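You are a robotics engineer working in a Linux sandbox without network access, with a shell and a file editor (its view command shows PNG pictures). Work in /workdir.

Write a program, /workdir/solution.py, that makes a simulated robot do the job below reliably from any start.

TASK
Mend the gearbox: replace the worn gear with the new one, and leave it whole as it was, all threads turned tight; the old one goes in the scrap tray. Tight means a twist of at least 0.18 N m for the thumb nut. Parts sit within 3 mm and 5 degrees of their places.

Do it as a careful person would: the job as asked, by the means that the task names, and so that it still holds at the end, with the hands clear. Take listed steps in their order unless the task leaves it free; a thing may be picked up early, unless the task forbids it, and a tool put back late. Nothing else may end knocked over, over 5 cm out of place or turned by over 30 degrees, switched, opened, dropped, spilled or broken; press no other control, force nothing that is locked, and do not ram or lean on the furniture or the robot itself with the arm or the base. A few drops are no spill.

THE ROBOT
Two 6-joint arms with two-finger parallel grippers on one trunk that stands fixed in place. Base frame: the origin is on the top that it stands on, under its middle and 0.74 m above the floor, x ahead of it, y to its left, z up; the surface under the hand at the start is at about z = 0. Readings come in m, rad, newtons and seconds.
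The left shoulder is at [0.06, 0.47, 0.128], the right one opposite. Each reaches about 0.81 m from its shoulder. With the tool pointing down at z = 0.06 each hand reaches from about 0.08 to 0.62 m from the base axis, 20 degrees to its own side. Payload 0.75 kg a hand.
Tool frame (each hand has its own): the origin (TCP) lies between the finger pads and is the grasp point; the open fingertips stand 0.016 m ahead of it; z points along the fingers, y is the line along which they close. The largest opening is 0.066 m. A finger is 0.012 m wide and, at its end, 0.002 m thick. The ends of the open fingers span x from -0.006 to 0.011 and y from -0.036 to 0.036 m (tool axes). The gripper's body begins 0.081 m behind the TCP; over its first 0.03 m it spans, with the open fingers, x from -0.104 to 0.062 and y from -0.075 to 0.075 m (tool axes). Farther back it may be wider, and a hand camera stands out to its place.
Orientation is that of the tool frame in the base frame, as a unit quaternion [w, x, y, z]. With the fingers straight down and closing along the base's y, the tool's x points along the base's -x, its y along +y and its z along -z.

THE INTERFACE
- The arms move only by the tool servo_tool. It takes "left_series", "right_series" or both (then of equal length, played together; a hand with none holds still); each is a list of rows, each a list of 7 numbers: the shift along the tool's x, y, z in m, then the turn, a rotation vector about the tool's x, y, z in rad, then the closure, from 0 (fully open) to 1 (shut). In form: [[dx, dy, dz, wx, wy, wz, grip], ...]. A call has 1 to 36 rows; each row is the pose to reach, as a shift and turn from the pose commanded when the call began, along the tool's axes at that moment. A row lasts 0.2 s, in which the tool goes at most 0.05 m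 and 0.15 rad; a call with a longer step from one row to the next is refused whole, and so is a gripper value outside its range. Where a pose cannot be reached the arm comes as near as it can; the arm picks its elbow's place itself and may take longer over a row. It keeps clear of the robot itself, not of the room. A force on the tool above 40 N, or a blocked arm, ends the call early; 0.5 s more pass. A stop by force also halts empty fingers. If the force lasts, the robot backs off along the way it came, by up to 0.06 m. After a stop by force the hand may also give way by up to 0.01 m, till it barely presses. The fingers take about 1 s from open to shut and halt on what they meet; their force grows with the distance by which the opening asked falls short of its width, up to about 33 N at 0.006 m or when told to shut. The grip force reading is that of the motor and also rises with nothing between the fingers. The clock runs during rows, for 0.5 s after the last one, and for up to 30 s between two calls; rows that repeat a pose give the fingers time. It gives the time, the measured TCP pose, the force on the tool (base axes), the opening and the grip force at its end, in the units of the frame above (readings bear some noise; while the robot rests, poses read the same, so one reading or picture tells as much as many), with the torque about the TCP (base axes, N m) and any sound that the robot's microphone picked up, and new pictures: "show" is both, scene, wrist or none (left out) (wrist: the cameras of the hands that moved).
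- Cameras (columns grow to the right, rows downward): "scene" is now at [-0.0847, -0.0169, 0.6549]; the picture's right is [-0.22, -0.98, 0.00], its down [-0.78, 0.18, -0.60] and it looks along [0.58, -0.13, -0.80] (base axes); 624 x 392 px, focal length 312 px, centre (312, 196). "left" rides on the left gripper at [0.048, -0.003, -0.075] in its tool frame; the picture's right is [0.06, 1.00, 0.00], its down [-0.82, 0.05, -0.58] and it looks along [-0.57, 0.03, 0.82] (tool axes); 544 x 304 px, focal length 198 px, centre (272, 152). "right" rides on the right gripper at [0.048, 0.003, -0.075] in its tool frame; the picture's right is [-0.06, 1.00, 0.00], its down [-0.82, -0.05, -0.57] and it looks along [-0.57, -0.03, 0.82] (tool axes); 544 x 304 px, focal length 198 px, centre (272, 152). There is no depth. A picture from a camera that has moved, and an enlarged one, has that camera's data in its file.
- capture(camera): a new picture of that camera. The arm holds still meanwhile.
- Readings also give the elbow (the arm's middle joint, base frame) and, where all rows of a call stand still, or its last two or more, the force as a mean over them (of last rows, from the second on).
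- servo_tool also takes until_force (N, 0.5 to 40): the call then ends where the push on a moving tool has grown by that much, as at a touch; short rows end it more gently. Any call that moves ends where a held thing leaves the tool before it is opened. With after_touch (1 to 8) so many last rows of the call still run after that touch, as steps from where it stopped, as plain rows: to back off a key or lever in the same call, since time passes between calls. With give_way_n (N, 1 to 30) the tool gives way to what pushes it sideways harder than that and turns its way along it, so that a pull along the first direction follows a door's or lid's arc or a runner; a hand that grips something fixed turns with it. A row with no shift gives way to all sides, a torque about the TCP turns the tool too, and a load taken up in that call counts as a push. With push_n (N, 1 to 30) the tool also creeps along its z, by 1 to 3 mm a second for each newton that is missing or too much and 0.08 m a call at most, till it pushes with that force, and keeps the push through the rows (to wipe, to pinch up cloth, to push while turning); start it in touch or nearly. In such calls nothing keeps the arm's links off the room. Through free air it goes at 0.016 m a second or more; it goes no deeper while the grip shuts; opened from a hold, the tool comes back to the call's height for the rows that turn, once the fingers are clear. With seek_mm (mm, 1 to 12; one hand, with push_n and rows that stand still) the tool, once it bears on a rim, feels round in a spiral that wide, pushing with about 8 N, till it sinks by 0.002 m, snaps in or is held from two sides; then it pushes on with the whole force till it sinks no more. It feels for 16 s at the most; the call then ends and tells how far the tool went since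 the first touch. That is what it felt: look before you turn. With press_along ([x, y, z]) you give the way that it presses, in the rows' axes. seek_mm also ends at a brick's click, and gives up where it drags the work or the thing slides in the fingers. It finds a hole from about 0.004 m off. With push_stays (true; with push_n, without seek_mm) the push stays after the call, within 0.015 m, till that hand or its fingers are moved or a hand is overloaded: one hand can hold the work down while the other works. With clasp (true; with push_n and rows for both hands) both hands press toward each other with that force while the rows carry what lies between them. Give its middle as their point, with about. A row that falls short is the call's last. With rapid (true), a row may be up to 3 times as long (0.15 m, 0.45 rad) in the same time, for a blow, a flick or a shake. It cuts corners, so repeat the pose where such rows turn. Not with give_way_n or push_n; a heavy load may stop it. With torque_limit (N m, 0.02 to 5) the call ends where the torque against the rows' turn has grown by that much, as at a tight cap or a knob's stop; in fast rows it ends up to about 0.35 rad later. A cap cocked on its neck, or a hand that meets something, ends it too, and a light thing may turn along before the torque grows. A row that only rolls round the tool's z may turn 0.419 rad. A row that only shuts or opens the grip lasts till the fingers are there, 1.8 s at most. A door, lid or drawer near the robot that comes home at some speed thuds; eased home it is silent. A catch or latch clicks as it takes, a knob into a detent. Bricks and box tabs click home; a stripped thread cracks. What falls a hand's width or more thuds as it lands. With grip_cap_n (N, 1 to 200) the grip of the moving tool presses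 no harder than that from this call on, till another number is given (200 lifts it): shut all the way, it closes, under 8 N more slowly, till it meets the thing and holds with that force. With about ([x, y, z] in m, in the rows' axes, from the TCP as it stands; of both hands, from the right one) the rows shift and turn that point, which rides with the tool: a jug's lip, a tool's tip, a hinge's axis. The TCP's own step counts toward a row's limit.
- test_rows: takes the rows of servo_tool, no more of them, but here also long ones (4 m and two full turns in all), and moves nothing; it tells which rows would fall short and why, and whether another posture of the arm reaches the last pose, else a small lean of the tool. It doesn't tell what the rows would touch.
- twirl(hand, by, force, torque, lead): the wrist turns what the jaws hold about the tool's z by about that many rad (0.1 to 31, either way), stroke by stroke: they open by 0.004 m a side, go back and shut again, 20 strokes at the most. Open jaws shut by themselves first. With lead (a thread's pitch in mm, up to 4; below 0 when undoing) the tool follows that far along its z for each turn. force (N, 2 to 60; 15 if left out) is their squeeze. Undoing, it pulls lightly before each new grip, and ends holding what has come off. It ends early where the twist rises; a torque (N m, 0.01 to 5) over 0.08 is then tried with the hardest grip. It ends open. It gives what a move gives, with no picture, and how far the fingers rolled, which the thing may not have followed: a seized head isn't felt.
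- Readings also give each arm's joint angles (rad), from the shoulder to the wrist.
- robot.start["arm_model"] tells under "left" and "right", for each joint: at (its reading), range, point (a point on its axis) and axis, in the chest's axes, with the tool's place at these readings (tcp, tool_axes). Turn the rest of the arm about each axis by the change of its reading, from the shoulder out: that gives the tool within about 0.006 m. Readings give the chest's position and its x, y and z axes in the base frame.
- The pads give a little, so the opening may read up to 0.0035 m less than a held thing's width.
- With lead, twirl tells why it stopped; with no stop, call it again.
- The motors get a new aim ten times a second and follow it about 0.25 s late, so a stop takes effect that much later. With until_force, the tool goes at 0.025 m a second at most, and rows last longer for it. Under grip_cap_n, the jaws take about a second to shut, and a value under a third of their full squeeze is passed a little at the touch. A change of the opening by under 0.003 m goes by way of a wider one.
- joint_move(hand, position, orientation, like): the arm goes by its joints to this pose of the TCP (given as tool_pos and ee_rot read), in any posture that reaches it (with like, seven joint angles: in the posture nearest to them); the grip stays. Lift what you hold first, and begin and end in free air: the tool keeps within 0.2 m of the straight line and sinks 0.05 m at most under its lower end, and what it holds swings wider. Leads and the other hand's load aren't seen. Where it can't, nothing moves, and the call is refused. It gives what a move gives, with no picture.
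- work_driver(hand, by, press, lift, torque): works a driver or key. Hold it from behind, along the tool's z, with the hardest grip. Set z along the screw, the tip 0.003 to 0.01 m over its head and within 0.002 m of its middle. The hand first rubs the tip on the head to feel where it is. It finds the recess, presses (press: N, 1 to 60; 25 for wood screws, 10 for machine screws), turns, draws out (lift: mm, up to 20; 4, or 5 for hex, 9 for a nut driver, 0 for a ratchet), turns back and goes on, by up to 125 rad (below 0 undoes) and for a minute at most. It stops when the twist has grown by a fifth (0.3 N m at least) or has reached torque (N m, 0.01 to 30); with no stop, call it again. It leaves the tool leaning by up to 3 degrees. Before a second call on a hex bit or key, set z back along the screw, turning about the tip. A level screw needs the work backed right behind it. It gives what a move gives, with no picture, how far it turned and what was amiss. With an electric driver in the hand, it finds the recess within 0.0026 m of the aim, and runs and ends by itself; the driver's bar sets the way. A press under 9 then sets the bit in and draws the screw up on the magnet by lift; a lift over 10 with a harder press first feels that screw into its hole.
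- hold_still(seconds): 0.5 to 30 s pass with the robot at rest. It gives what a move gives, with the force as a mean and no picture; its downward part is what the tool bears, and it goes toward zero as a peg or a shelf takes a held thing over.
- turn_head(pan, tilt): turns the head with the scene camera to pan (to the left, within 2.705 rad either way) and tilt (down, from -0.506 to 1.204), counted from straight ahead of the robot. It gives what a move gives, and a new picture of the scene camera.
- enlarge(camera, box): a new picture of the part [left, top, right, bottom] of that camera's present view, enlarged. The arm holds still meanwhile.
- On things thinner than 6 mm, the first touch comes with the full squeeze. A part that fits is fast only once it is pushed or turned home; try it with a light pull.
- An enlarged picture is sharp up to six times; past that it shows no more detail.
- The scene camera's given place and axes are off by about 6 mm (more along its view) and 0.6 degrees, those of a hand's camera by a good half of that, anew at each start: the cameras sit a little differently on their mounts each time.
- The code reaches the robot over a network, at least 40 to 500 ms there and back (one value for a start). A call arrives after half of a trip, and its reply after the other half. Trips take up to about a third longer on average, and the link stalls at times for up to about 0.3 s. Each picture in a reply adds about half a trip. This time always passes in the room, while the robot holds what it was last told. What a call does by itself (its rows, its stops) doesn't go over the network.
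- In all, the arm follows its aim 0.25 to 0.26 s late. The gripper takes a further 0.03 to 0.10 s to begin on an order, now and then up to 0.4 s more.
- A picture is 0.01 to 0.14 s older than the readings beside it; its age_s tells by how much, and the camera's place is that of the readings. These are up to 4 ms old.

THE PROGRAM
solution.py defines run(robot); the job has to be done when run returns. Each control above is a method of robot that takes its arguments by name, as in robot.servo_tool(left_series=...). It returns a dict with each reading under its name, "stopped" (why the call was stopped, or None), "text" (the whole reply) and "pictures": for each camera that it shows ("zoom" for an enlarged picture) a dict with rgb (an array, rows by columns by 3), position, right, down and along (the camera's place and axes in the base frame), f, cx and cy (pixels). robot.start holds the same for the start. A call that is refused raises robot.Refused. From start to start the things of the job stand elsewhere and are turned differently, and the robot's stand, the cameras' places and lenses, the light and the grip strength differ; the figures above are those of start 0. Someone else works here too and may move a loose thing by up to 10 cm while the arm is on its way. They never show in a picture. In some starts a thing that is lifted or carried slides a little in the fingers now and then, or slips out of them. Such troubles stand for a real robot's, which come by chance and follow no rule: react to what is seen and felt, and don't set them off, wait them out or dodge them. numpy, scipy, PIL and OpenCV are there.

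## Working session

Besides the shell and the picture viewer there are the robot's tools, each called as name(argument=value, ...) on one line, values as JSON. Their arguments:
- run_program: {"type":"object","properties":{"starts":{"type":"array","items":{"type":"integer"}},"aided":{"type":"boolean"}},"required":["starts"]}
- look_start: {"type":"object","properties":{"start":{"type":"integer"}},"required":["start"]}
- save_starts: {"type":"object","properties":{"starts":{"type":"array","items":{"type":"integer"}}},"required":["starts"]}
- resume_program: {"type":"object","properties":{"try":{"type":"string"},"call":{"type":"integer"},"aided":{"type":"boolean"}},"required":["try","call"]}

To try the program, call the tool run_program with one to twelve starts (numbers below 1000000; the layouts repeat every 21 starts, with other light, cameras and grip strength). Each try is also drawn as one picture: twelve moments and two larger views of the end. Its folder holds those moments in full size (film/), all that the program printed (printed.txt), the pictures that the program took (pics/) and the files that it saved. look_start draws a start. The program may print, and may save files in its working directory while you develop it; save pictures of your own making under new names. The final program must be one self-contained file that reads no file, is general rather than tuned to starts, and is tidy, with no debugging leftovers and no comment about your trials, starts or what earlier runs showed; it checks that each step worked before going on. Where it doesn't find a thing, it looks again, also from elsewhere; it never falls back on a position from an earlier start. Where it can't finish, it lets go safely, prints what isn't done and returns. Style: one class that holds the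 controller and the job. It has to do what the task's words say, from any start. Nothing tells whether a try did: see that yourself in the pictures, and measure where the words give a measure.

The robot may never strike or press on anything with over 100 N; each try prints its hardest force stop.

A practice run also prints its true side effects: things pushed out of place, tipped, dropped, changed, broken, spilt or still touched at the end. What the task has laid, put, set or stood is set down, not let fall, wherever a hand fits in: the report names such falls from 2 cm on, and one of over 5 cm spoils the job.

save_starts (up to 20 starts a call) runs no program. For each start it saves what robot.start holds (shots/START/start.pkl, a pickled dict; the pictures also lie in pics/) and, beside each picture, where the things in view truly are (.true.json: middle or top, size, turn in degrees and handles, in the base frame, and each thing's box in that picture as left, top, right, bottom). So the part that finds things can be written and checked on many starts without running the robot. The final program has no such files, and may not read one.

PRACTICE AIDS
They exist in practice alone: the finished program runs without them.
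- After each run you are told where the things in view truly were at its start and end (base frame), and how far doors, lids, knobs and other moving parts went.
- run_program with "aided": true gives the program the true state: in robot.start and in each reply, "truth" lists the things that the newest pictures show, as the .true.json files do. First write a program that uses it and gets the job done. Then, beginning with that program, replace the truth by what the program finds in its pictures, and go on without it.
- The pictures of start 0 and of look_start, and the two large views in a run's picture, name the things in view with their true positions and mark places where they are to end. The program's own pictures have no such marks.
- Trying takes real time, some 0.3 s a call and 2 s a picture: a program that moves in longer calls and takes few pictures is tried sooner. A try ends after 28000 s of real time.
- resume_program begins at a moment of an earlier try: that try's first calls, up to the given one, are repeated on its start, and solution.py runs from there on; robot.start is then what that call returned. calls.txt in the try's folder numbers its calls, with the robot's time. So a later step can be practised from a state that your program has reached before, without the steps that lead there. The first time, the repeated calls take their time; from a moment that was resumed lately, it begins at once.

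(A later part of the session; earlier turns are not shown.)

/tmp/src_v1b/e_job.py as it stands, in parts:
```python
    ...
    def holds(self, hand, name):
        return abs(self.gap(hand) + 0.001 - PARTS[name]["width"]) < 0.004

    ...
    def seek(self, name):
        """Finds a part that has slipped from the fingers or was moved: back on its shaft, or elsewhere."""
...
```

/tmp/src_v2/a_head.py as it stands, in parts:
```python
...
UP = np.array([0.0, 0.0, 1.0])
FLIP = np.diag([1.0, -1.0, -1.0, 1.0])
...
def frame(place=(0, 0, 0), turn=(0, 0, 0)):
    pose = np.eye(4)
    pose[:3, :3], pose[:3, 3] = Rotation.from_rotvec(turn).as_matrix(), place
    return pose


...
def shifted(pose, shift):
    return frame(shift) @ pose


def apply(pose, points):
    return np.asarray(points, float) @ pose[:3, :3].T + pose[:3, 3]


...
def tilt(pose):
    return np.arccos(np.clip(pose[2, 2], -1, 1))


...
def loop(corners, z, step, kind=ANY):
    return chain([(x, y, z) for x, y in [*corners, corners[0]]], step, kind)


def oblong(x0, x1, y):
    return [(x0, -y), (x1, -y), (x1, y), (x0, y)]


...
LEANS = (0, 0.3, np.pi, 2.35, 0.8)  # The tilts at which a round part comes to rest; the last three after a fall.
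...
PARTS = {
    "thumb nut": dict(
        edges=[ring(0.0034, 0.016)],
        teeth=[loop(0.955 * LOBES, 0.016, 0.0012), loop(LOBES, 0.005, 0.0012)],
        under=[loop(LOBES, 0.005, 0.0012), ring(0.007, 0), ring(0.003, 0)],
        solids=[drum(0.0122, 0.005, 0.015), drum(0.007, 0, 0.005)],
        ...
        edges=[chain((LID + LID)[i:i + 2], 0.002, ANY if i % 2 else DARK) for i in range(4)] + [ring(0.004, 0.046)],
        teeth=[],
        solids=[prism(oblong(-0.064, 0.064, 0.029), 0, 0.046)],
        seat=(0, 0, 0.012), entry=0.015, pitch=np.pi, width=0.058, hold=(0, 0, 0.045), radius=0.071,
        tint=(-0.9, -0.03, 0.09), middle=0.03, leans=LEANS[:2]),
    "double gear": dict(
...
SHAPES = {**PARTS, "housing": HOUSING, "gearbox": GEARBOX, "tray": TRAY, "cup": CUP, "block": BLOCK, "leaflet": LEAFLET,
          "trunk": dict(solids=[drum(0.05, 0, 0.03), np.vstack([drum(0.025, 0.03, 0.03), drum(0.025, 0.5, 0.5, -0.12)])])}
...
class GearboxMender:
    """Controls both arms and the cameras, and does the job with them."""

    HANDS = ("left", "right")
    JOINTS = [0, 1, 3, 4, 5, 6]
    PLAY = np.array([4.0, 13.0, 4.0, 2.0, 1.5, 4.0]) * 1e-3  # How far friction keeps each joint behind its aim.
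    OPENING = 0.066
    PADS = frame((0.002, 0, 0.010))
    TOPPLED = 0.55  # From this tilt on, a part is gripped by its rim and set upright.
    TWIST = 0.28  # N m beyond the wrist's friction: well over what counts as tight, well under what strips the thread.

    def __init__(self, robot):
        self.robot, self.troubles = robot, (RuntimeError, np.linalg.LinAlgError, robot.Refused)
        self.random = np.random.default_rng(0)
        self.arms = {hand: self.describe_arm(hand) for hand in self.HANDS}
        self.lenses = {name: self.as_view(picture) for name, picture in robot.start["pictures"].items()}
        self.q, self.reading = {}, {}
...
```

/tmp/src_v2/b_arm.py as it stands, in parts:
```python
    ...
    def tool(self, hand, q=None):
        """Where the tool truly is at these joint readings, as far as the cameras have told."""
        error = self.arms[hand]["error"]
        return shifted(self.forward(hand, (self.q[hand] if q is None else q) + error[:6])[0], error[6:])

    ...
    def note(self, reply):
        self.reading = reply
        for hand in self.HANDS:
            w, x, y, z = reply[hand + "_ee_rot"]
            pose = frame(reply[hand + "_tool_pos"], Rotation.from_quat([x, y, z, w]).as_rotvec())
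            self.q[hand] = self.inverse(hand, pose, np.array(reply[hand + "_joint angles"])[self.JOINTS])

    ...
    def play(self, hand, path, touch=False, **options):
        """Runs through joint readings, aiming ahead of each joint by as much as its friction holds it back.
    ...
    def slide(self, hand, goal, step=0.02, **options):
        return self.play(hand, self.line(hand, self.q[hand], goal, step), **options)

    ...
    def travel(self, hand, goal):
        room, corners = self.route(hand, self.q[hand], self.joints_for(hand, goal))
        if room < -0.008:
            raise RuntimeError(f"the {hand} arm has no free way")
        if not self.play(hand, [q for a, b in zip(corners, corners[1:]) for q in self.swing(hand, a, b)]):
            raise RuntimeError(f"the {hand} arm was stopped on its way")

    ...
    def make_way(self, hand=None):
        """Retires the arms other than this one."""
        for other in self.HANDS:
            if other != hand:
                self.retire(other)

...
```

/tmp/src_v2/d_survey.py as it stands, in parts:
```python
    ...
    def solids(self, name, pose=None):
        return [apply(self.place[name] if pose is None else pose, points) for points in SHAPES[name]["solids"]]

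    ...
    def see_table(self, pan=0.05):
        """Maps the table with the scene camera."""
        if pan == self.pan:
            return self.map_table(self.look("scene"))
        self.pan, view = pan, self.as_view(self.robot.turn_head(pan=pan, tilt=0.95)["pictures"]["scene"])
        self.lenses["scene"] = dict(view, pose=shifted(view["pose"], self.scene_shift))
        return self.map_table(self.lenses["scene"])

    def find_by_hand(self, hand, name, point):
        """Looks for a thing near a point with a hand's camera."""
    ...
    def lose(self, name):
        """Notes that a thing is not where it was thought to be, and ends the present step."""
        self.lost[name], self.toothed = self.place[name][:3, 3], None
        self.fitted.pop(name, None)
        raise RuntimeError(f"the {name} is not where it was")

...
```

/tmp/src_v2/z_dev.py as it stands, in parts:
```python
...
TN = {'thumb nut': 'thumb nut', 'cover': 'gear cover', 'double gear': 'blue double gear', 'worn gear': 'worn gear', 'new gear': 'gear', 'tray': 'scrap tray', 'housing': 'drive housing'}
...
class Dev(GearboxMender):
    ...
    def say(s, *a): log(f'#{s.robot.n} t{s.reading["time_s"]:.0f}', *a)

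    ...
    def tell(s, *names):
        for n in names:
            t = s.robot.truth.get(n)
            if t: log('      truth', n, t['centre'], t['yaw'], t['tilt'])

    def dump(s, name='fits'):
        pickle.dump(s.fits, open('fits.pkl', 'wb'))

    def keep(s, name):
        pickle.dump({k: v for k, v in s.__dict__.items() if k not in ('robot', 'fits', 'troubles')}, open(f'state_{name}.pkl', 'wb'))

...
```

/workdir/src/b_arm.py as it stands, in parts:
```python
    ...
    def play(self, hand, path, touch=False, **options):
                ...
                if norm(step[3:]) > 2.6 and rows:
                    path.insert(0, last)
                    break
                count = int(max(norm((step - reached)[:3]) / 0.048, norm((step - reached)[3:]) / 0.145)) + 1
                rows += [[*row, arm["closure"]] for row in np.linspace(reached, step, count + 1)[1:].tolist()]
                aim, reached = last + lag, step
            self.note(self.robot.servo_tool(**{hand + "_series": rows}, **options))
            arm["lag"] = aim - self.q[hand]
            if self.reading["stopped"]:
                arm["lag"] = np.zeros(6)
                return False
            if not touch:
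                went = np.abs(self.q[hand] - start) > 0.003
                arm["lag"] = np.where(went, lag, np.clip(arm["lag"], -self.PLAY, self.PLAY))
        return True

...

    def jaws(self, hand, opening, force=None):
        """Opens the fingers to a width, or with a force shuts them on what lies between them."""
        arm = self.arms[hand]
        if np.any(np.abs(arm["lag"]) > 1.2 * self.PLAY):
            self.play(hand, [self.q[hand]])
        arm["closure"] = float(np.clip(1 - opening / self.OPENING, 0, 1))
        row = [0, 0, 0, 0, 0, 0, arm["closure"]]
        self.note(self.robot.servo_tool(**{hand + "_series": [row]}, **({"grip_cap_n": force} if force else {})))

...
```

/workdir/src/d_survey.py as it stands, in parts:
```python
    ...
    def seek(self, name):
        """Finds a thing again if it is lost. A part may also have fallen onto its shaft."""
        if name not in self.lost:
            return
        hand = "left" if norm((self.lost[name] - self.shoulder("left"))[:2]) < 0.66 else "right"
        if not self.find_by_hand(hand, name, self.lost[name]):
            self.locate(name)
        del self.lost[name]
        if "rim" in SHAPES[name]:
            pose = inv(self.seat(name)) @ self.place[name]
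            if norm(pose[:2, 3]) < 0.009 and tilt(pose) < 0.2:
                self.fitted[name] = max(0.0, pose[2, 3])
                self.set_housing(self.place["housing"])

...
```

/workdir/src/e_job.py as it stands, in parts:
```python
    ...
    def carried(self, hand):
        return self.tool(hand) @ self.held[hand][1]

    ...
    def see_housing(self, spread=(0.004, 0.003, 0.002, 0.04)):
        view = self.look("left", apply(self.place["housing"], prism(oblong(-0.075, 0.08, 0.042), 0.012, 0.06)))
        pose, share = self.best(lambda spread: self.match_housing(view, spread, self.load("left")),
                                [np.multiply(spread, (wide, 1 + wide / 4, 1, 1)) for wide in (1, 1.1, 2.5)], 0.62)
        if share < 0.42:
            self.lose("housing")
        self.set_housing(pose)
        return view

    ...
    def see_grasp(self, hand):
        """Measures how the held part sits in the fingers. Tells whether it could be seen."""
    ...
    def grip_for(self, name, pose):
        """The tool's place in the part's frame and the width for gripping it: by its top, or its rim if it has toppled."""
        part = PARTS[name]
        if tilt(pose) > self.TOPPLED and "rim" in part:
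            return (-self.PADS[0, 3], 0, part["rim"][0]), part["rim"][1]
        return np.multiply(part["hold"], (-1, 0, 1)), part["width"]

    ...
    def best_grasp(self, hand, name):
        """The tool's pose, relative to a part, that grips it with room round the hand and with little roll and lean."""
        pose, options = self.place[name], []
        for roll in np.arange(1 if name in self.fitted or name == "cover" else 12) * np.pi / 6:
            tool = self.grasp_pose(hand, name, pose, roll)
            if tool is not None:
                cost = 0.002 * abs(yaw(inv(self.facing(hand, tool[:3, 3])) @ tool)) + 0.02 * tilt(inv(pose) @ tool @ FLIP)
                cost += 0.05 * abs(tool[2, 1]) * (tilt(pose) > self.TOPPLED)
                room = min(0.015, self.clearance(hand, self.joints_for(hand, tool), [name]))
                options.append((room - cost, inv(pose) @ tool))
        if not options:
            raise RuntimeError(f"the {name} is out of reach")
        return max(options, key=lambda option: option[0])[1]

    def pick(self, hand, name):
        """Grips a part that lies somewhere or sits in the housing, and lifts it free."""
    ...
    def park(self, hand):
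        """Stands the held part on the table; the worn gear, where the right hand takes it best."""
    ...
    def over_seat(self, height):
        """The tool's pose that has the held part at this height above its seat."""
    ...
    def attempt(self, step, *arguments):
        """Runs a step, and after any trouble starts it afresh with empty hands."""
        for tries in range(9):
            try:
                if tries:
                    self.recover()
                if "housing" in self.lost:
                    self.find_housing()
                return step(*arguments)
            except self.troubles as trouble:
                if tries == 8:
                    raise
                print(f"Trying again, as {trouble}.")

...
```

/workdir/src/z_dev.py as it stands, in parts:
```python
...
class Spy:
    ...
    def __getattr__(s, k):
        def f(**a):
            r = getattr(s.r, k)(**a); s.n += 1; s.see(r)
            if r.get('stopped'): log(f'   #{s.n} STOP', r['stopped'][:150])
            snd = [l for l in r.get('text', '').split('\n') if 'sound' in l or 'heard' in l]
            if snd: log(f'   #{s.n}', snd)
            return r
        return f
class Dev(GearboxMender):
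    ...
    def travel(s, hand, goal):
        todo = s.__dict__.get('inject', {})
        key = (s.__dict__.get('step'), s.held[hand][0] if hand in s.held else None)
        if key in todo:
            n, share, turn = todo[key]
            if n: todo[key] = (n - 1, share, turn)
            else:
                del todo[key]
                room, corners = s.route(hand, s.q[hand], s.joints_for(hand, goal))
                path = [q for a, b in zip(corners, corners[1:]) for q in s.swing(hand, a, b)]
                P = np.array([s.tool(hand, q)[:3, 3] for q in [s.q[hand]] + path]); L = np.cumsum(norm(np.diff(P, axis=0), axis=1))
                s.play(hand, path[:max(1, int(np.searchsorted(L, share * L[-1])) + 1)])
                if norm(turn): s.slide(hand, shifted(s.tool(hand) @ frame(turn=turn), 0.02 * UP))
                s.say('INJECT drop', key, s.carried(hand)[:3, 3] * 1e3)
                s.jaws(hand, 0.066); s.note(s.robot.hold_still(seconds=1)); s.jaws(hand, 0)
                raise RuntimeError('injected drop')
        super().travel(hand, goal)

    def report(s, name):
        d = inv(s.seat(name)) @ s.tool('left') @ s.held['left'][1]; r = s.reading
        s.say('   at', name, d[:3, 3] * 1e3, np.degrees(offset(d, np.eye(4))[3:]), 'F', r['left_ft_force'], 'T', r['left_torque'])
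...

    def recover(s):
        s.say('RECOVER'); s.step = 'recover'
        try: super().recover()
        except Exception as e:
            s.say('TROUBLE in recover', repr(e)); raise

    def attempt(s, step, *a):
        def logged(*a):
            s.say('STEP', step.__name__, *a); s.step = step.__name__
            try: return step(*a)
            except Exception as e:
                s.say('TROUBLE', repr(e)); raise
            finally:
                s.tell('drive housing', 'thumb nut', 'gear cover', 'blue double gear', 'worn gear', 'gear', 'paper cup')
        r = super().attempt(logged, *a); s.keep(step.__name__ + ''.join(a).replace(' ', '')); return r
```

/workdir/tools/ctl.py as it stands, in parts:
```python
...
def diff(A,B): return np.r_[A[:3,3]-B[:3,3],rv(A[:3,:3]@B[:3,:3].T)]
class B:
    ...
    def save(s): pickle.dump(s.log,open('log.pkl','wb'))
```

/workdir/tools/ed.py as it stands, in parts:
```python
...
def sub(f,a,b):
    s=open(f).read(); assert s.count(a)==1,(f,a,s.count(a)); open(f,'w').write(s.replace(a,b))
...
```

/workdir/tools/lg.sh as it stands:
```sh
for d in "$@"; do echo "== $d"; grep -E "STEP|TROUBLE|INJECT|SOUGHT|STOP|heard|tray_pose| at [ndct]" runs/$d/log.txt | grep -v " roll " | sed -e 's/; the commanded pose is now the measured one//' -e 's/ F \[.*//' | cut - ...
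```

```bash
cd /workdir; sed -n '/INJECT/,$p' runs/029_start59/log.txt | grep -v "truth [dgbwp]" | cut -c1-150 | head -90
```

```text
#99 t216 INJECT drop ('take_out', 'thumb nut') [437.13 148.02  84.46]
   #100 ['heard: thud']
#102 t223 TROUBLE RuntimeError('injected drop')
      truth thumb nut [0.517, 0.084, 0.008] -15.0 180
#102 t223 RECOVER
#103 t224 STEP take_out thumb nut
#104 t226    route left 36 top 150 to [435.23 148.27 150.  ]
#107 t229    identify left thumb nut [376.84 117.19  55.  ] [367.53 121.16  30.77] 3 tilt 0 0.31
#108 t229    identify left thumb nut [388.15 105.02  56.  ] [387.9   89.97  57.37] -32 tilt 73 0.28
#109 t229    identify left thumb nut [366.64 128.78  40.  ] [363.01 118.51  37.06] -12 tilt 19 0.29
#110 t229    identify left thumb nut [360.58 119.29  57.  ] [354.13 127.92  65.78] 55 tilt 102 0.32
#110 t229    route left 80 top 240 to [389.9 408.9 240. ]
#113 t354    identify scene thumb nut [ 329.47 -531.73   -0.  ] [ 332.28 -529.48    1.5 ] 3 tilt 19 0.21
#114 t354    identify scene thumb nut [ 351.13 -541.58   -0.  ] [ 358.01 -529.39    0.98] 1 tilt 21 0.29
#115 t354    identify scene thumb nut [ 307.81 -541.58   -0.  ] [ 310.5  -549.69    4.61] -8 tilt 19 0.25
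#116 t354    identify scene thumb nut [-25.02 -59.07  -0.  ] [ -8.64 -52.36   0.07] 24 tilt 0 0.3
#118 t354    identify scene thumb nut [ 323.49 -534.16   -0.  ] [ 334.98 -525.27    0.08] 4 tilt 0 0.28
#119 t354    identify scene thumb nut [ 347.13 -532.19   -0.  ] [ 338.25 -530.2    18.37] 178 tilt 155 0.32
#120 t354    identify scene thumb nut [ 333.34 -512.5    -0.  ] [ 324.95 -524.48    3.64] 0 tilt 13 0.27
#121 t354    identify scene thumb nut [ 368.79 -542.04   -0.  ] [ 362.75 -536.11   -0.14] 2 tilt 22 0.29
#123 t354    identify scene thumb nut [311.66  49.64  -0.  ] [315.06  47.95   3.73] -5 tilt 22 0.36
#124 t354    identify scene thumb nut [327.41  31.91  -0.  ] [330.3   44.41  20.68] 81 tilt 136 0.45
#125 t354    identify scene thumb nut [295.9   67.36  -0.  ] [299.5   84.87   7.62] 12 tilt 51 0.32
#126 t354    identify scene thumb nut [345.14  16.16  -0.  ] [358.99  17.15  21.58] -78 tilt 137 0.36
#126 t354 SOUGHT thumb nut [330.3   44.41  20.68] tilt 136 fitted None
      truth thumb nut [0.517, 0.084, 0.008] -15.0 180
#127 t682    best_grasp left thumb nut part tilt 136 rel 106 tool tilt 30 roll -37
#127 t682    route left -6 top 316 to [329.72  49.07  43.98]
#130 t699    fit thumb nut [ 3.62 10.93  2.12] [ 3.07 -2.29  1.38] 0.3
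#130 t699    fit thumb nut [ 3.62 10.9   2.23] [ 3.5  -2.96  1.4 ] 0.34
#130 t699    fit thumb nut [-16.29  17.89  12.16] [ 1.26 -0.35  0.2 ] 0.09
#130 t699 TROUBLE RuntimeError('the thumb nut is not where it was')
      truth thumb nut [0.517, 0.084, 0.008] -15.0 180
#130 t699 RECOVER
#131 t706 STEP take_out thumb nut
#132 t707    route left 21 top 150 to [330.3   44.41 150.  ]
#135 t711    identify left thumb nut [329.26  59.7   57.  ] [329.75  69.62  57.22] -1 tilt 0 0.27
#136 t711    identify left thumb nut [340.41  47.15  57.  ] [329.84  46.86  70.24] -60 tilt 103 0.16
#137 t711    identify left thumb nut [322.28  75.04  57.  ] [314.32  63.68  70.59] -68 tilt 106 0.2
#138 t711    identify left thumb nut [351.57  34.6   57.  ] [350.03  28.67  91.59] 161 tilt 125 0.23
#138 t711    route left 38 top 240 to [389.9 408.9 240. ]
#141 t839    identify scene thumb nut [ 323.56 -531.73   -0.  ] [ 328.45 -519.44   19.16] -8 tilt 140 0.2
#142 t839    identify scene thumb nut [ 347.2  -535.67   -0.  ] [ 356.02 -528.63    3.04] -4 tilt 16 0.39
#143 t839    identify scene thumb nut [-25.02 -59.07  -0.  ] [-22.81 -42.9   18.7 ] -9 tilt 124 0.33
#144 t839    identify scene thumb nut [ 337.35 -512.04   -0.  ] [ 339.87 -518.27    0.74] 2 tilt 0 0.32
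#146 t839    identify scene thumb nut [ 331.37 -530.22   -0.  ] [ 335.29 -530.02   20.2 ] -86 tilt 141 0.31
#147 t839    identify scene thumb nut [ 355.   -536.13   -0.  ] [ 351.4  -541.11   20.86] -177 tilt 140 0.32
#148 t839    identify scene thumb nut [ 309.71 -540.06   -0.  ] [ 316.97 -530.18   18.9 ] -107 tilt 158 0.3
#149 t839    identify scene thumb nut [-42.82 -45.74  -0.  ] [-32.1  -32.21  19.02] -81 tilt 133 0.37
#151 t839    identify scene thumb nut [315.59  45.7   -0.  ] [319.31  62.99   0.05] -4 tilt 0 0.38
#152 t839    identify scene thumb nut [331.34  27.98  -0.  ] [333.81  36.65   0.25] 0 tilt 0 0.41
#153 t839    identify scene thumb nut [299.83  63.42  -0.  ] [302.63  63.94  19.7 ] -65 tilt 112 0.35
#154 t839    identify scene thumb nut [230.9  -68.52  -0.  ] [239.34 -56.41   2.88] -6 tilt 18 0.38
#154 t839 SOUGHT thumb nut [333.81  36.65   0.25] tilt 0 fitted None
      truth thumb nut [0.517, 0.084, 0.008] -15.0 180
#155 t1169    best_grasp left thumb nut part tilt 0 rel 0 tool tilt 0 roll 87
#155 t1169    route left 21 top 241 to [325.    31.77  69.24]
#158 t1178    fit thumb nut [17.8  19.01  6.55] [ 0.4   1.04 -1.36] 0.19
#158 t1178    fit thumb nut [20.74 21.16  1.82] [ 0.75 -0.05  1.55] 0.16
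#158 t1178    fit thumb nut [ 3.78 35.18  0.07] [  8.58 -10.96  10.03] 0.25
#158 t1178 TROUBLE RuntimeError('the thumb nut is not where it was')
      truth thumb nut [0.517, 0.084, 0.008] -15.0 180
#158 t1178 RECOVER
#159 t1184 STEP take_out thumb nut
#160 t1186    route left 19 top 150 to [332.39  38.9  150.  ]
#163 t1191    identify left thumb nut [332.05  56.47  57.  ] [333.78  60.37  60.52] -62 tilt 112 0.28
#164 t1191    identify left thumb nut [343.26  43.86  57.  ] [339.11  37.24  71.15] -64 tilt 107 0.2
#165 t1191    identify left thumb nut [320.85  69.07  57.  ] [332.42  69.54  57.96] 12 tilt 5 0.25
#166 t1191    identify left thumb nut [354.47  31.25  57.  ] [365.97  37.38  65.84] 6 tilt 0 0.17
#166 t1191    route left 35 top 240 to [389.9 408.9 240. ]
#169 t1315    identify scene thumb nut [ 325.53 -531.73   -0.  ] [ 312.04 -533.94    1.44] -3 tilt 23 0.21
#170 t1315    identify scene thumb nut [ 349.16 -537.63   -0.  ] [ 353.69 -529.78    1.52] 0 tilt 12 0.43
#171 t1315    identify scene thumb nut [ 303.86 -541.57   -0.  ] [ 312.34 -539.09   15.63] -1 tilt 180 0.2
#172 t1315    identify scene thumb nut [-25.03 -59.07  -0.  ] [-14.75 -51.39  -0.16] 10 tilt 0 0.31
#172 t1315 SOUGHT thumb nut [ 353.69 -529.78    1.52] tilt 12 fitted None
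      truth thumb nut [0.517, 0.084, 0.008] -15.0 180
#173 t1416 TROUBLE RuntimeError('the thumb nut is out of reach')
      truth thumb nut [0.517, 0.084, 0.008] -15.0 180
#173 t1416 RECOVER
#173 t1416 STEP take_out thumb nut
#174 t1417 TROUBLE RuntimeError('the thumb nut is out of reach')
      truth thumb nut [0.517, 0.084, 0.008] -15.0 180
#174 t1417 RECOVER
#174 t1417 STEP take_out thumb nut
#175 t1418 TROUBLE RuntimeError('the thumb nut is out of reach')
      truth thumb nut [0.517, 0.084, 0.008] -15.0 180
#175 t1418 RECOVER
#175 t1418 STEP take_out thumb nut
#176 t1419 TROUBLE RuntimeError('the thumb nut is out of reach')
      truth thumb nut [0.517, 0.084, 0.008] -15.0 180
```

```bash
cd /workdir; sed -n '/INJECT/,$p' runs/029_start81/log.txt | grep -v "truth [bwp]" | grep -v "truth gear \[" | sed -e 's/; the commanded pose is now the measured one//' | cut -c1-150 | head -100
```

```text
#83 t164 INJECT drop ('take_out', 'thumb nut') [379.95 168.01  94.7 ]
   #84 ['heard: thud']
#86 t170 TROUBLE RuntimeError('injected drop')
      truth drive housing [0.383, 0.055, 0.036] 135.0 0
      truth thumb nut [0.381, 0.167, 0.008] 104.0 0
      truth gear cover [0.354, 0.085, 0.035] 135.0 0
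#86 t170 RECOVER
#87 t172 STEP take_out thumb nut
#88 t173    route left 1000 top 150 to [378.76 169.04 150.  ]
#91 t174    identify left thumb nut [380.11 165.76  -0.  ] [381.34 166.93   0.57] 1 tilt 0 0.76
#91 t174 SOUGHT thumb nut [381.34 166.93   0.57] tilt 0 fitted None
      truth thumb nut [0.381, 0.167, 0.008] 104.0 0
#92 t178    best_grasp left thumb nut part tilt 0 rel 0 tool tilt 0 roll -45
#92 t178    route left 28 top 150 to [381.02 177.32  69.51]
#94 t181    fit thumb nut [-0.34 -0.67 -0.5 ] [ 0.11  0.08 -0.33] 0.71
#95 t183    best_grasp left thumb nut part tilt 0 rel 0 tool tilt 0 roll -45
#95 t183    route left 1000 top 68 to [381.02 166.42  39.08]
#97 t185    fit thumb nut [-0.44  0.2  -0.03] [ 0.25 -0.04 -0.09] 0.78
#98 t186    settle 1 [-0.02  0.05  1.79] [ 0.14 -0.45  0.1 ]
#99 t186    fit thumb nut [-0.02  0.11 -0.15] [ 0.17 -0.    0.18] 0.81
#99 t186    settle 0 [-0.   -0.03  1.94] [-0.02 -0.45 -0.08]
#102 t190    route left 28 top 49 to [326.07 271.95  33.54]
#104 t194    fit thumb nut held [ 0.07 -0.05  0.14] [-0.15  0.06  0.16] 0.95
#104 t194    grasp thumb nut [ 0.04  0.05 18.39] axis [0.05 0.11] gap 0.0244 True
      truth drive housing [0.383, 0.055, 0.036] 135.0 0
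      truth thumb nut [0.326, 0.273, 0.008] 156.0 0
      truth gear cover [0.353, 0.084, 0.035] 135.0 0
#108 t200 STEP take_out cover
#109 t201    route left 21 top 105 to [324.01 111.63 104.95]
#111 t205    fit housing [-0.9  -1.11  0.29] [-0.52 -0.1   0.25] 0.84
#111 t205    fit cover [ 0.   -0.04 -1.98] [ 0.29 -0.05  0.03] 0.94
#111 t205    seen cover [0.04 0.2  0.02] [ 0.29 -0.05  0.03]
#111 t205    best_grasp left cover part tilt 0 rel 0 tool tilt 0 roll 10
#111 t205    route left 19 top 107 to [354.73  84.51  77.26]
#113 t208    fit housing [ 1.06  1.81 -0.25] [ 0.    0.02 -0.04] 0.89
#114 t210    settle 1 [-0.15  0.13 -0.63] [-0.09 -0.02 -0.11]
#115 t210    fit housing [-0.33 -0.39 -0.03] [ 0.    0.03 -0.02] 0.86
#115 t210    settle 0 [-0.65  0.05 -0.6 ] [-0.07 -0.   -0.1 ]
#118 t215    route left 20 top 125 to [171.54 161.22  57.97]
#119 t218 INJECT drop ('take_out', 'cover') [295.29 162.62  77.17]
#122 t222 TROUBLE RuntimeError('injected drop')
      truth drive housing [0.383, 0.055, 0.036] 135.0 0
      truth thumb nut [0.326, 0.273, 0.008] 156.0 0
      truth gear cover [0.19, 0.085, 0.023] 134.0 180
#122 t222 RECOVER
#123 t224 STEP take_out cover
#124 t225    route left 1000 top 150 to [293.58 163.02 150.  ]
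#127 t226    identify left cover [298.73 143.73  27.  ] [347.54 103.31 -17.77] 137 tilt 2 0.76
#127 t226 SOUGHT cover [347.54 103.31 -17.77] tilt 2 fitted None
      truth gear cover [0.19, 0.085, 0.023] 134.0 180
#128 t258    best_grasp left cover part tilt 2 rel 0 tool tilt 2 roll 9
#128 t258    route left 26 top 154 to [319.36 128.63  76.12]
#130 t260    fit cover [-19.67   3.08  -8.37] [-0.16 -1.28 -0.11] 0.69
#131 t261    best_grasp left cover part tilt 1 rel 0 tool tilt 1 roll 9
#131 t261    route left 6 top 69 to [358.72  88.35  39.43]
#133 t267    fit cover [-8.17  2.63 -2.18] [ 0.06 -0.06  0.07] 0.62
#133 t267    fit cover [-8.12  2.62 -2.19] [ 0.06 -0.05  0.06] 0.62
#133 t267    fit cover [-9.25  2.55 -2.25] [ 0.51 -0.01  0.07] 0.6
   #138 STOP stopped in row 3 (left hand): the force on the tool passed its limit at 42 N (the readings are from after the stop); the commanded pose i
#141 t278    settle 8 [ 2.07 -1.74  9.68] [-5.86 -3.36  0.03]
#142 t278    fit cover [-0.05  0.35 -1.04] [ 0.06 -0.03 -0.02] 0.55
#142 t278    fit cover [-0.05  0.34 -1.05] [ 0.08 -0.03 -0.02] 0.55
#142 t278    fit cover [ 2.44  0.34 -1.12] [-0.03 -0.16  0.  ] 0.55
   #145 STOP stopped in row 3 (left hand): the force on the tool passed its limit at 44 N (the readings are from after the stop); the commanded pose i
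#150 t289    settle 8 [ 2.07 -2.86 10.52] [-5.58 -3.4   0.16]
#151 t290 TROUBLE RuntimeError('the cover is not where it was')
      truth drive housing [0.383, 0.055, 0.036] 135.0 0
      truth thumb nut [0.326, 0.273, 0.008] 156.0 0
      truth gear cover [0.19, 0.085, 0.023] 134.0 180
#151 t290 RECOVER
#153 t293 STEP take_out cover
#154 t294    route left 16 top 150 to [363.38  80.59 150.  ]
#157 t298    identify left cover [353.24  83.94  14.98] [342.68  87.34 -21.14] 137 tilt 0 0.87
#157 t298 SOUGHT cover [342.68  87.34 -21.14] tilt 0 fitted None
      truth gear cover [0.19, 0.085, 0.023] 134.0 180
#158 t306    best_grasp left cover part tilt 0 rel 0 tool tilt 0 roll 11
#158 t306    route left 17 top 151 to [316.35 111.53  73.58]
#160 t309    fit cover [ -2.04 -11.04  -3.26] [ 4.14  0.56 -0.17] 0.76
#161 t310    best_grasp left cover part tilt 4 rel 0 tool tilt 4 roll 9
#161 t310    route left 10 top 77 to [352.07  95.51  40.57]
#163 t315    fit cover [ 0.49 -0.14 -3.09] [-0.   -0.79  0.12] 0.74
   #170 STOP stopped in row 3 (left hand): the force on the tool passed its limit at 43 N (the readings are from after the stop); the commanded pose i
#171 t325    settle 8 [ 2.35 -2.98  7.31] [-6.1  -3.96 -0.33]
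#172 t325    fit cover [ 1.17 -2.09 -0.31] [-0.01  0.15  2.92] 0.25
#172 t325    fit cover [ 0.58 -1.75 -2.73] [ 0.17 -0.06 -1.41] 0.28
#172 t325    fit cover [ 0.82 -1.55 -5.68] [ 0.32 -0.21  0.07] 0.43
   #176 STOP stopped in row 4 (left hand): the force on the tool passed its limit at 42 N (the readings are from after the stop); the commanded pose i
#180 t337    settle 8 [ 1.94 -3.97 12.81] [-7.   -5.29  0.05]
#181 t340 TROUBLE RuntimeError('the cover is not where it was')
      truth drive housing [0.383, 0.055, 0.036] 135.0 0
      truth thumb nut [0.326, 0.273, 0.008] 156.0 0
      truth gear cover [0.19, 0.085, 0.023] 134.0 180
#181 t340 RECOVER
#183 t344 STEP take_out cover
#184 t344    route left 20 top 150 to [348.82  93.3  150.  ]
#187 t347    identify left cover [353.24  83.94  14.98] [358.16  83.32   8.63] 137 tilt 1 0.83
#187 t347 SOUGHT cover [358.16  83.32   8.63] tilt 1 fitted None
      truth gear cover [0.19, 0.085, 0.023] 134.0 180
#188 t355    best_grasp left cover part tilt 1 rel 0 tool tilt 1 roll 9
#188 t355    route left 28 top 150 to [331.66 108.06 103.17]
```

```bash
cd /workdir; cat > tools/pics.py <<'E'
import sys,glob
import numpy as np
from PIL import Image, ImageDraw
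# usage: pics.py cols width run:call ...
cols,w=int(sys.argv[1]),int(sys.argv[2]); ims=[]
for a in sys.argv[3:]:
    run,n=a.split(':')
    for f in sorted(glob.glob(f'/workdir/runs/{run}/pics/{int(n):03d}_*.png')):
        im=Image.open(f).convert('RGB'); im=im.resize((w,int(im.height*w/im.width)))
        im=Image.fromarray((255*np.clip(np.array(im)/255*1.3,0,1)**.7).astype(np.uint8)); ImageDraw.Draw(im).text((4,4),run[4:]+' '+f.split('/')[-1],fill=(0,255,0)); ims.append(im)
h=max(i.height for i in ims); M=Image.new('RGB',(cols*w,(len(ims)+cols-1)//cols*h))
for k,i in enumerate(ims): M.paste(i,(k%cols*w,k//cols*h))
M.save('/tmp/m.png')
E
ls runs/029_start59/pics | grep png | sed -n '18,50p' | tr '\n' ' '; echo;  ls runs/029_start81/pics | grep png | sed -n '18,40p' | tr '\n' ' '; sed -n '104,114p' runs/029_start59/calls.txt | cut -c1-100
```

```text
037_zoom.png 048_zoom.png 075_zoom.png 099_zoom.png 103_zoom.png 105_zoom.png 110_zoom.png 121_scene.png 131_left.png 132_zoom.png 133_zoom.png 135_zoom.png 137_zoom.png 141_scene.png 142_zoom.png 143_zoom.png 145_zoom.png 147_zoom.png 149_scene.png 150_zoom.png 151_zoom.png 152_zoom.png 154_zoom.png 155_scene.png 156_zoom.png 157_zoom.png 158_zoom.png 160_zoom.png 165_zoom.png 169_left.png 170_zoom.png 171_zoom.png 173_zoom.png 
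089_zoom.png 094_zoom.png 096_zoom.png 100_zoom.png 104_scene.png 113_left.png 114_zoom.png 118_zoom.png 121_zoom.png 123_zoom.png 126_scene.png 128_zoom.png 136_zoom.png 138_zoom.png 140_zoom.png 144_scene.png 153_left.png 154_zoom.png 158_zoom.png 161_zoom.png 171_zoom.png 186_left.png 187_zoom.png 104 225.7 s servo_tool
105 229.0 s servo_tool
106 229.3 s capture
107 230.1 s enlarge
108 260.6 s enlarge
109 291.1 s enlarge
110 321.6 s enlarge
111 354.0 s servo_tool
112 354.4 s capture
113 355.2 s enlarge
114 385.6 s enlarge
```

```bash
cd /workdir; python3 tools/pics.py 2 624 029_start59:131 029_start59:141 029_start81:144 029_start81:153 029_start81:186; cp /tmp/m.png /tmp/m1.png
```

```text
(no output)
```

View /tmp/m1.png

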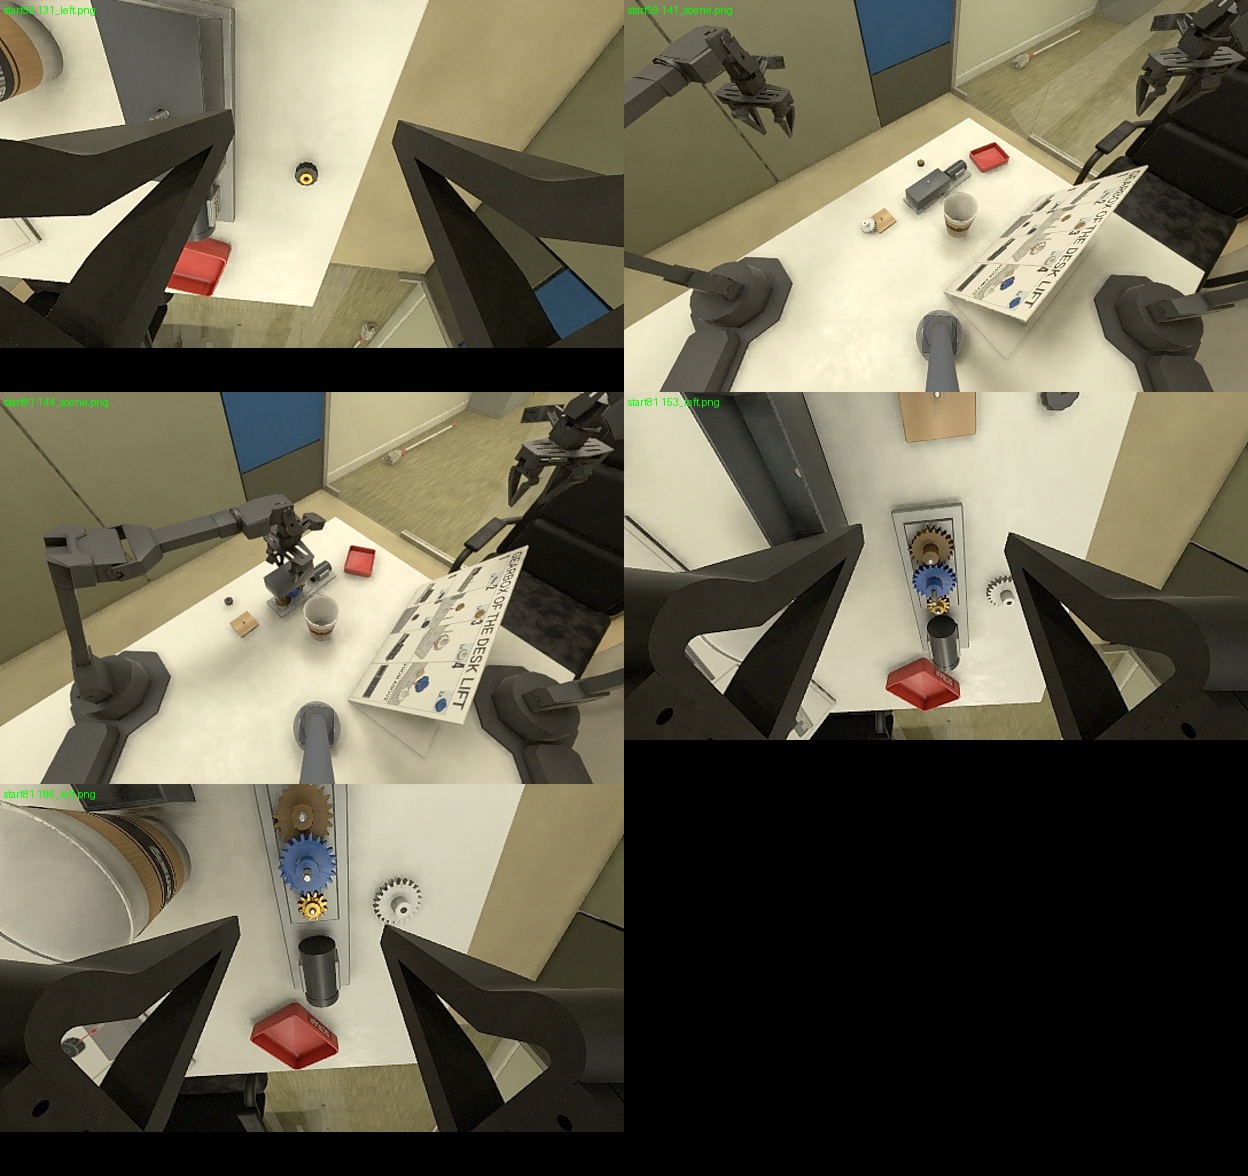

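View /workdir/runs/029_start81/film.png

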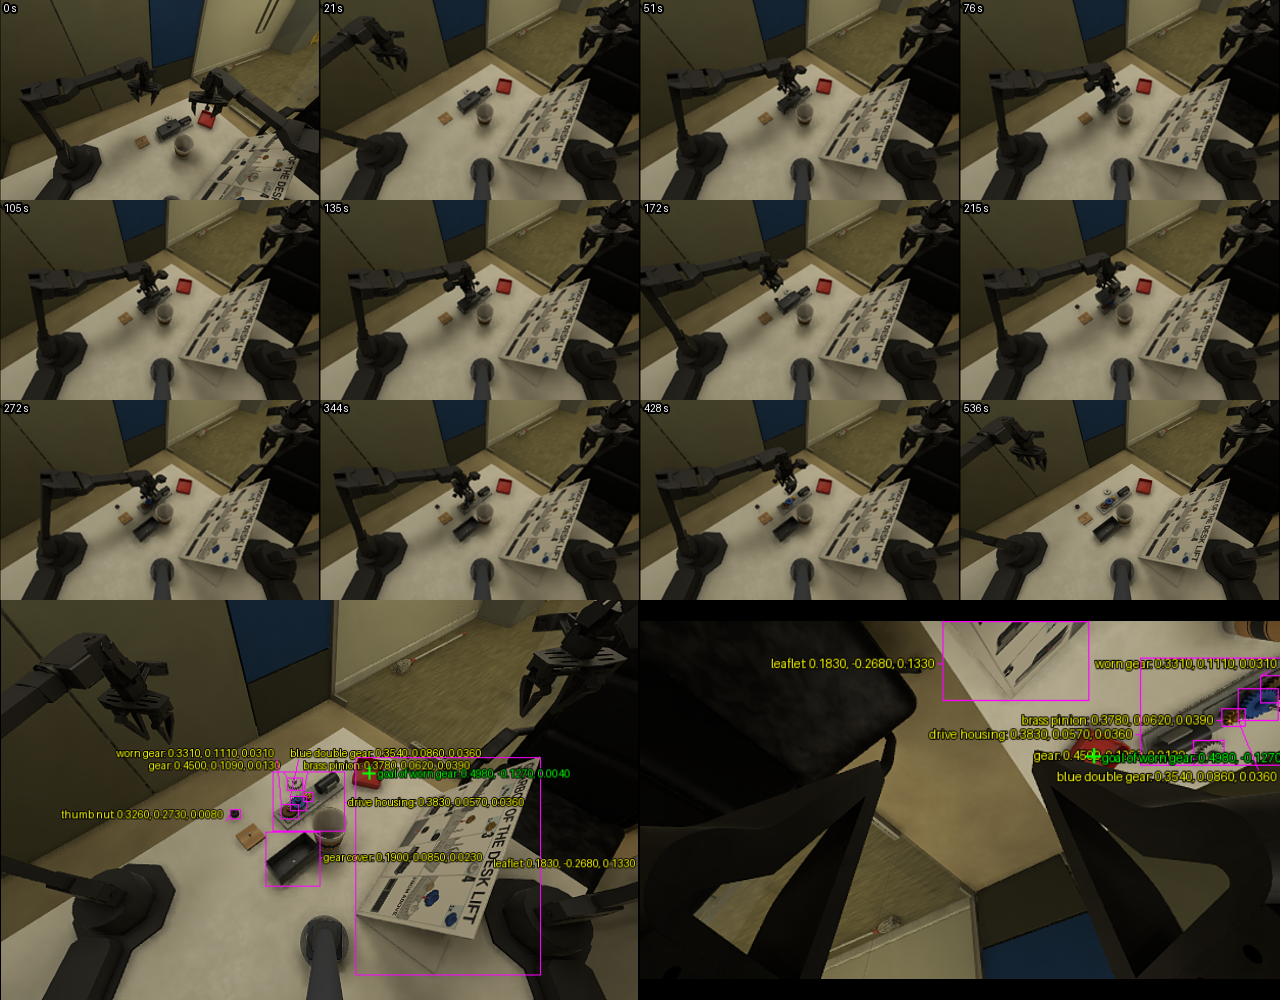

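```bash
cd /workdir; df -h /workdir | tail -1; du -sh runs; python3 - <<'E'
exec(open('tools/ed.py').read())
sub(H,'''        teeth=[],
''','''        teeth=[],
        under=[loop(oblong(-0.064, 0.064, 0.029), z, 0.002) for z in (0, 0.046)],
''')
sub(H,'''middle=0.03, leans=LEANS[:2]),''','''middle=0.023, rim=(0.033, 0.058), leans=LEANS[:3]),''')
sub(S,'''        if "rim" in SHAPES[name]:
''','''        if name in PARTS and name != "cover":
''')
sub(J,'''        if tilt(pose) > self.TOPPLED and "rim" in part:''','''        if tilt(pose) > self.TOPPLED:''')
sub(J,'''        for roll in np.arange(1 if name in self.fitted or name == "cover" else 12) * np.pi / 6:''','''        for roll in np.linspace(0, 2 * np.pi, 1 if name in self.fitted else 2 if name == "cover" else 12, endpoint=False):''')
sub(B,'''            else:
                break

    def jaws''','''            else:
                break
            if self.reading["stopped"]:
                raise RuntimeError(f"the {hand} hand has met something")

    def jaws''')
sub(J,'''        if share < 0.42:
            self.lose(name)
        self.place[name] = pose
''','''        if share < 0.42 or np.vstack(self.solids(name, pose))[:, 2].min() < -0.016:
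            self.lose(name)
        self.place[name] = pose
''')
s=open(Z).read()
i=s.index("                P = np.array([s.tool(hand, q)"); j=s.index("        super().travel(hand, goal)")
s=s[:i]+'''                P = np.array([s.tool(hand, q)[:3, 3] for q in [s.q[hand]] + path]); L = np.cumsum(norm(np.diff(P, axis=0), axis=1))
                k = int(np.searchsorted(L, share * L[-1] if share > 0 else -share)) + 1
                if norm(turn):
                    s.play(hand, path[:k]); s.slide(hand, shifted(s.tool(hand) @ frame(turn=turn), 0.02 * UP))
                else:
                    s.robot.open_last = 3; s.play(hand, path[:min(k + 1, 28)])
                s.say('INJECT drop', key, s.carried(hand)[:3, 3] * 1e3)
                s.jaws(hand, 0.066); s.note(s.robot.hold_still(seconds=1))
                raise RuntimeError('injected drop')
'''+s[j:]
s=s.replace('''        def f(**a):
''','''        def f(**a):
            if s.__dict__.get('open_last') and k == 'servo_tool':
                for rows in (a.get('left_series'), a.get('right_series')):
                    for row in (rows or [])[-s.open_last:]: row[6] = 0.0
                s.open_last = 0
''')
s=s.replace('''    def recover(s):
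''','''    def holds(s, hand):
        return s.arms[hand]['closure'] == 1 and super().holds(hand)

    def mosaic(s, camera, k, cols, rows):
        size = np.array(s.lenses[camera]['tone'].shape[::-1]); out = []
        for i in cols:
            for j in rows:
                box = (np.array([[i, j], [i + 1, j + 1]]) * size / k).round().astype(int)
                p = s.robot.enlarge(camera=camera, box=box.ravel().tolist())['pictures']['zoom']
                out.append((cv2.imencode('.jpg', p['rgb'], [cv2.IMWRITE_JPEG_QUALITY, 96])[1], p['f'], p['cx'], p['cy']))
        return out

    def find(s, name, table, camera='scene', near=None):
        if s.__dict__.get('record') and name in s.lost:
            st = {k: v for k, v in s.__dict__.items() if k not in ('robot', 'fits', 'troubles', 'reading', 'lenses')}
            tiles = s.mosaic(camera, 3, range(3), range(3)) if camera != 'scene' else s.mosaic(camera, 6, range(1, 4), range(1, 5))
            view = {k: table[k] for k in ('f', 'centre', 'pose', 'fingers')}; view['rgb'] = table['rgb'].astype(np.uint8)
            pickle.dump(dict(name=name, camera=camera, near=near, view=view, tiles=tiles, state=st, truth=dict(s.robot.truth), reading={k: v for k, v in s.reading.items() if k != 'pictures'}), open(f'case_{s.robot.n:04d}.pkl', 'wb'))
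            if camera != 'scene':
                q = s.q[camera].copy(); s.make_way(); t = s.see_table(); s.record = False
                st = dict(st); view = {k: t[k] for k in ('f', 'centre', 'pose', 'fingers')}; view['rgb'] = t['rgb'].astype(np.uint8)
                pickle.dump(dict(name=name, camera='scene', near=None, view=view, tiles=s.mosaic('scene', 6, range(1, 4), range(1, 5)), state=st, truth=dict(s.robot.truth)), open(f'case_{s.robot.n:04d}.pkl', 'wb'))
                s.tell(TN[name]); r = s.find_by_hand(camera, name, s.true_spot(name)); s.record = True
                if not r: raise RuntimeError('oracle failed')
                return r
        return super().find(name, table, camera, near)

    def true_spot(s, name):
        T = s.robot.truth; c = np.array(T[TN[name]]['centre']); h = T['drive housing']
        d = apply(s.place['housing'], (-0.0415, 0, 0)) - (*h['centre'][:2], 0)
        return c + d * (1, 1, 0) - UP * min(c[2], PARTS[name]['middle'])

    def candidates(s, view, name, near=None):
        if s.__dict__.get('oracle') and name in s.lost: return [s.true_spot(name)]
        return super().candidates(view, name, near)

    def redo(s, name, dist):
        s.seek(name); s.pick('left', name)
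        if dist and s.see_grasp('left') and tilt(FLIP @ s.held['left'][1]) < .3 and s.arms['left']['width'] == PARTS[name]['width']:
            s.travel('left', s.over_seat(0.085 - PARTS[name]['seat'][2])); s.inject = {('redo', name): (0, -dist.pop(), (0, 0, 0))}
        s.park('left')
        if dist or name in s.lost or tilt(s.place[name]) > .3: raise RuntimeError('again')

    def recover(s):
''')
s=s.replace("s.keep(step.__name__ + ''.join(a).replace(' ', ''))","s.keep(step.__name__ + ''.join(map(str, a[:1])).replace(' ', ''))")
open(Z,'w').write(s)
E
cat > tools/col.txt <<'E'


def run(robot):
    s = Dev(robot); s.oracle = s.record = True; s.inject = {}
    rng = np.random.default_rng(int(robot.start['pictures']['scene']['rgb'].sum()))
    try:
        s.attempt(s.survey); s.attempt(s.unscrew)
        for name in ('thumb nut', 'cover', 'double gear', 'worn gear', 'new gear'):
            try: s.attempt(s.redo, name, list(rng.uniform(0.004, 0.09, 2)))
            except RuntimeError as e:
                print(name, 'failed', e); s.recover(); s.lost.pop(name, None); s.fitted.pop(name, None)
    finally: s.dump()
E
sed -i 's/for tries in range(9):/for tries in range(self.TRIES):/; s/if tries == 8:/if tries == self.TRIES - 1:/' src/e_job.py; sed -i 's/^    TOPPLED = /    TRIES = 9\n    TOPPLED = /' src/a_head.py
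sed -i 's/s = Dev(robot); s.oracle/s = Dev(robot); s.TRIES = 6; s.oracle/' tools/col.txt
sh mk.sh < tools/col.txt; python3 -c "import solution"
```

```text
/dev/vda        252G  5.4G   76G   7% /
4.0G	runs
```

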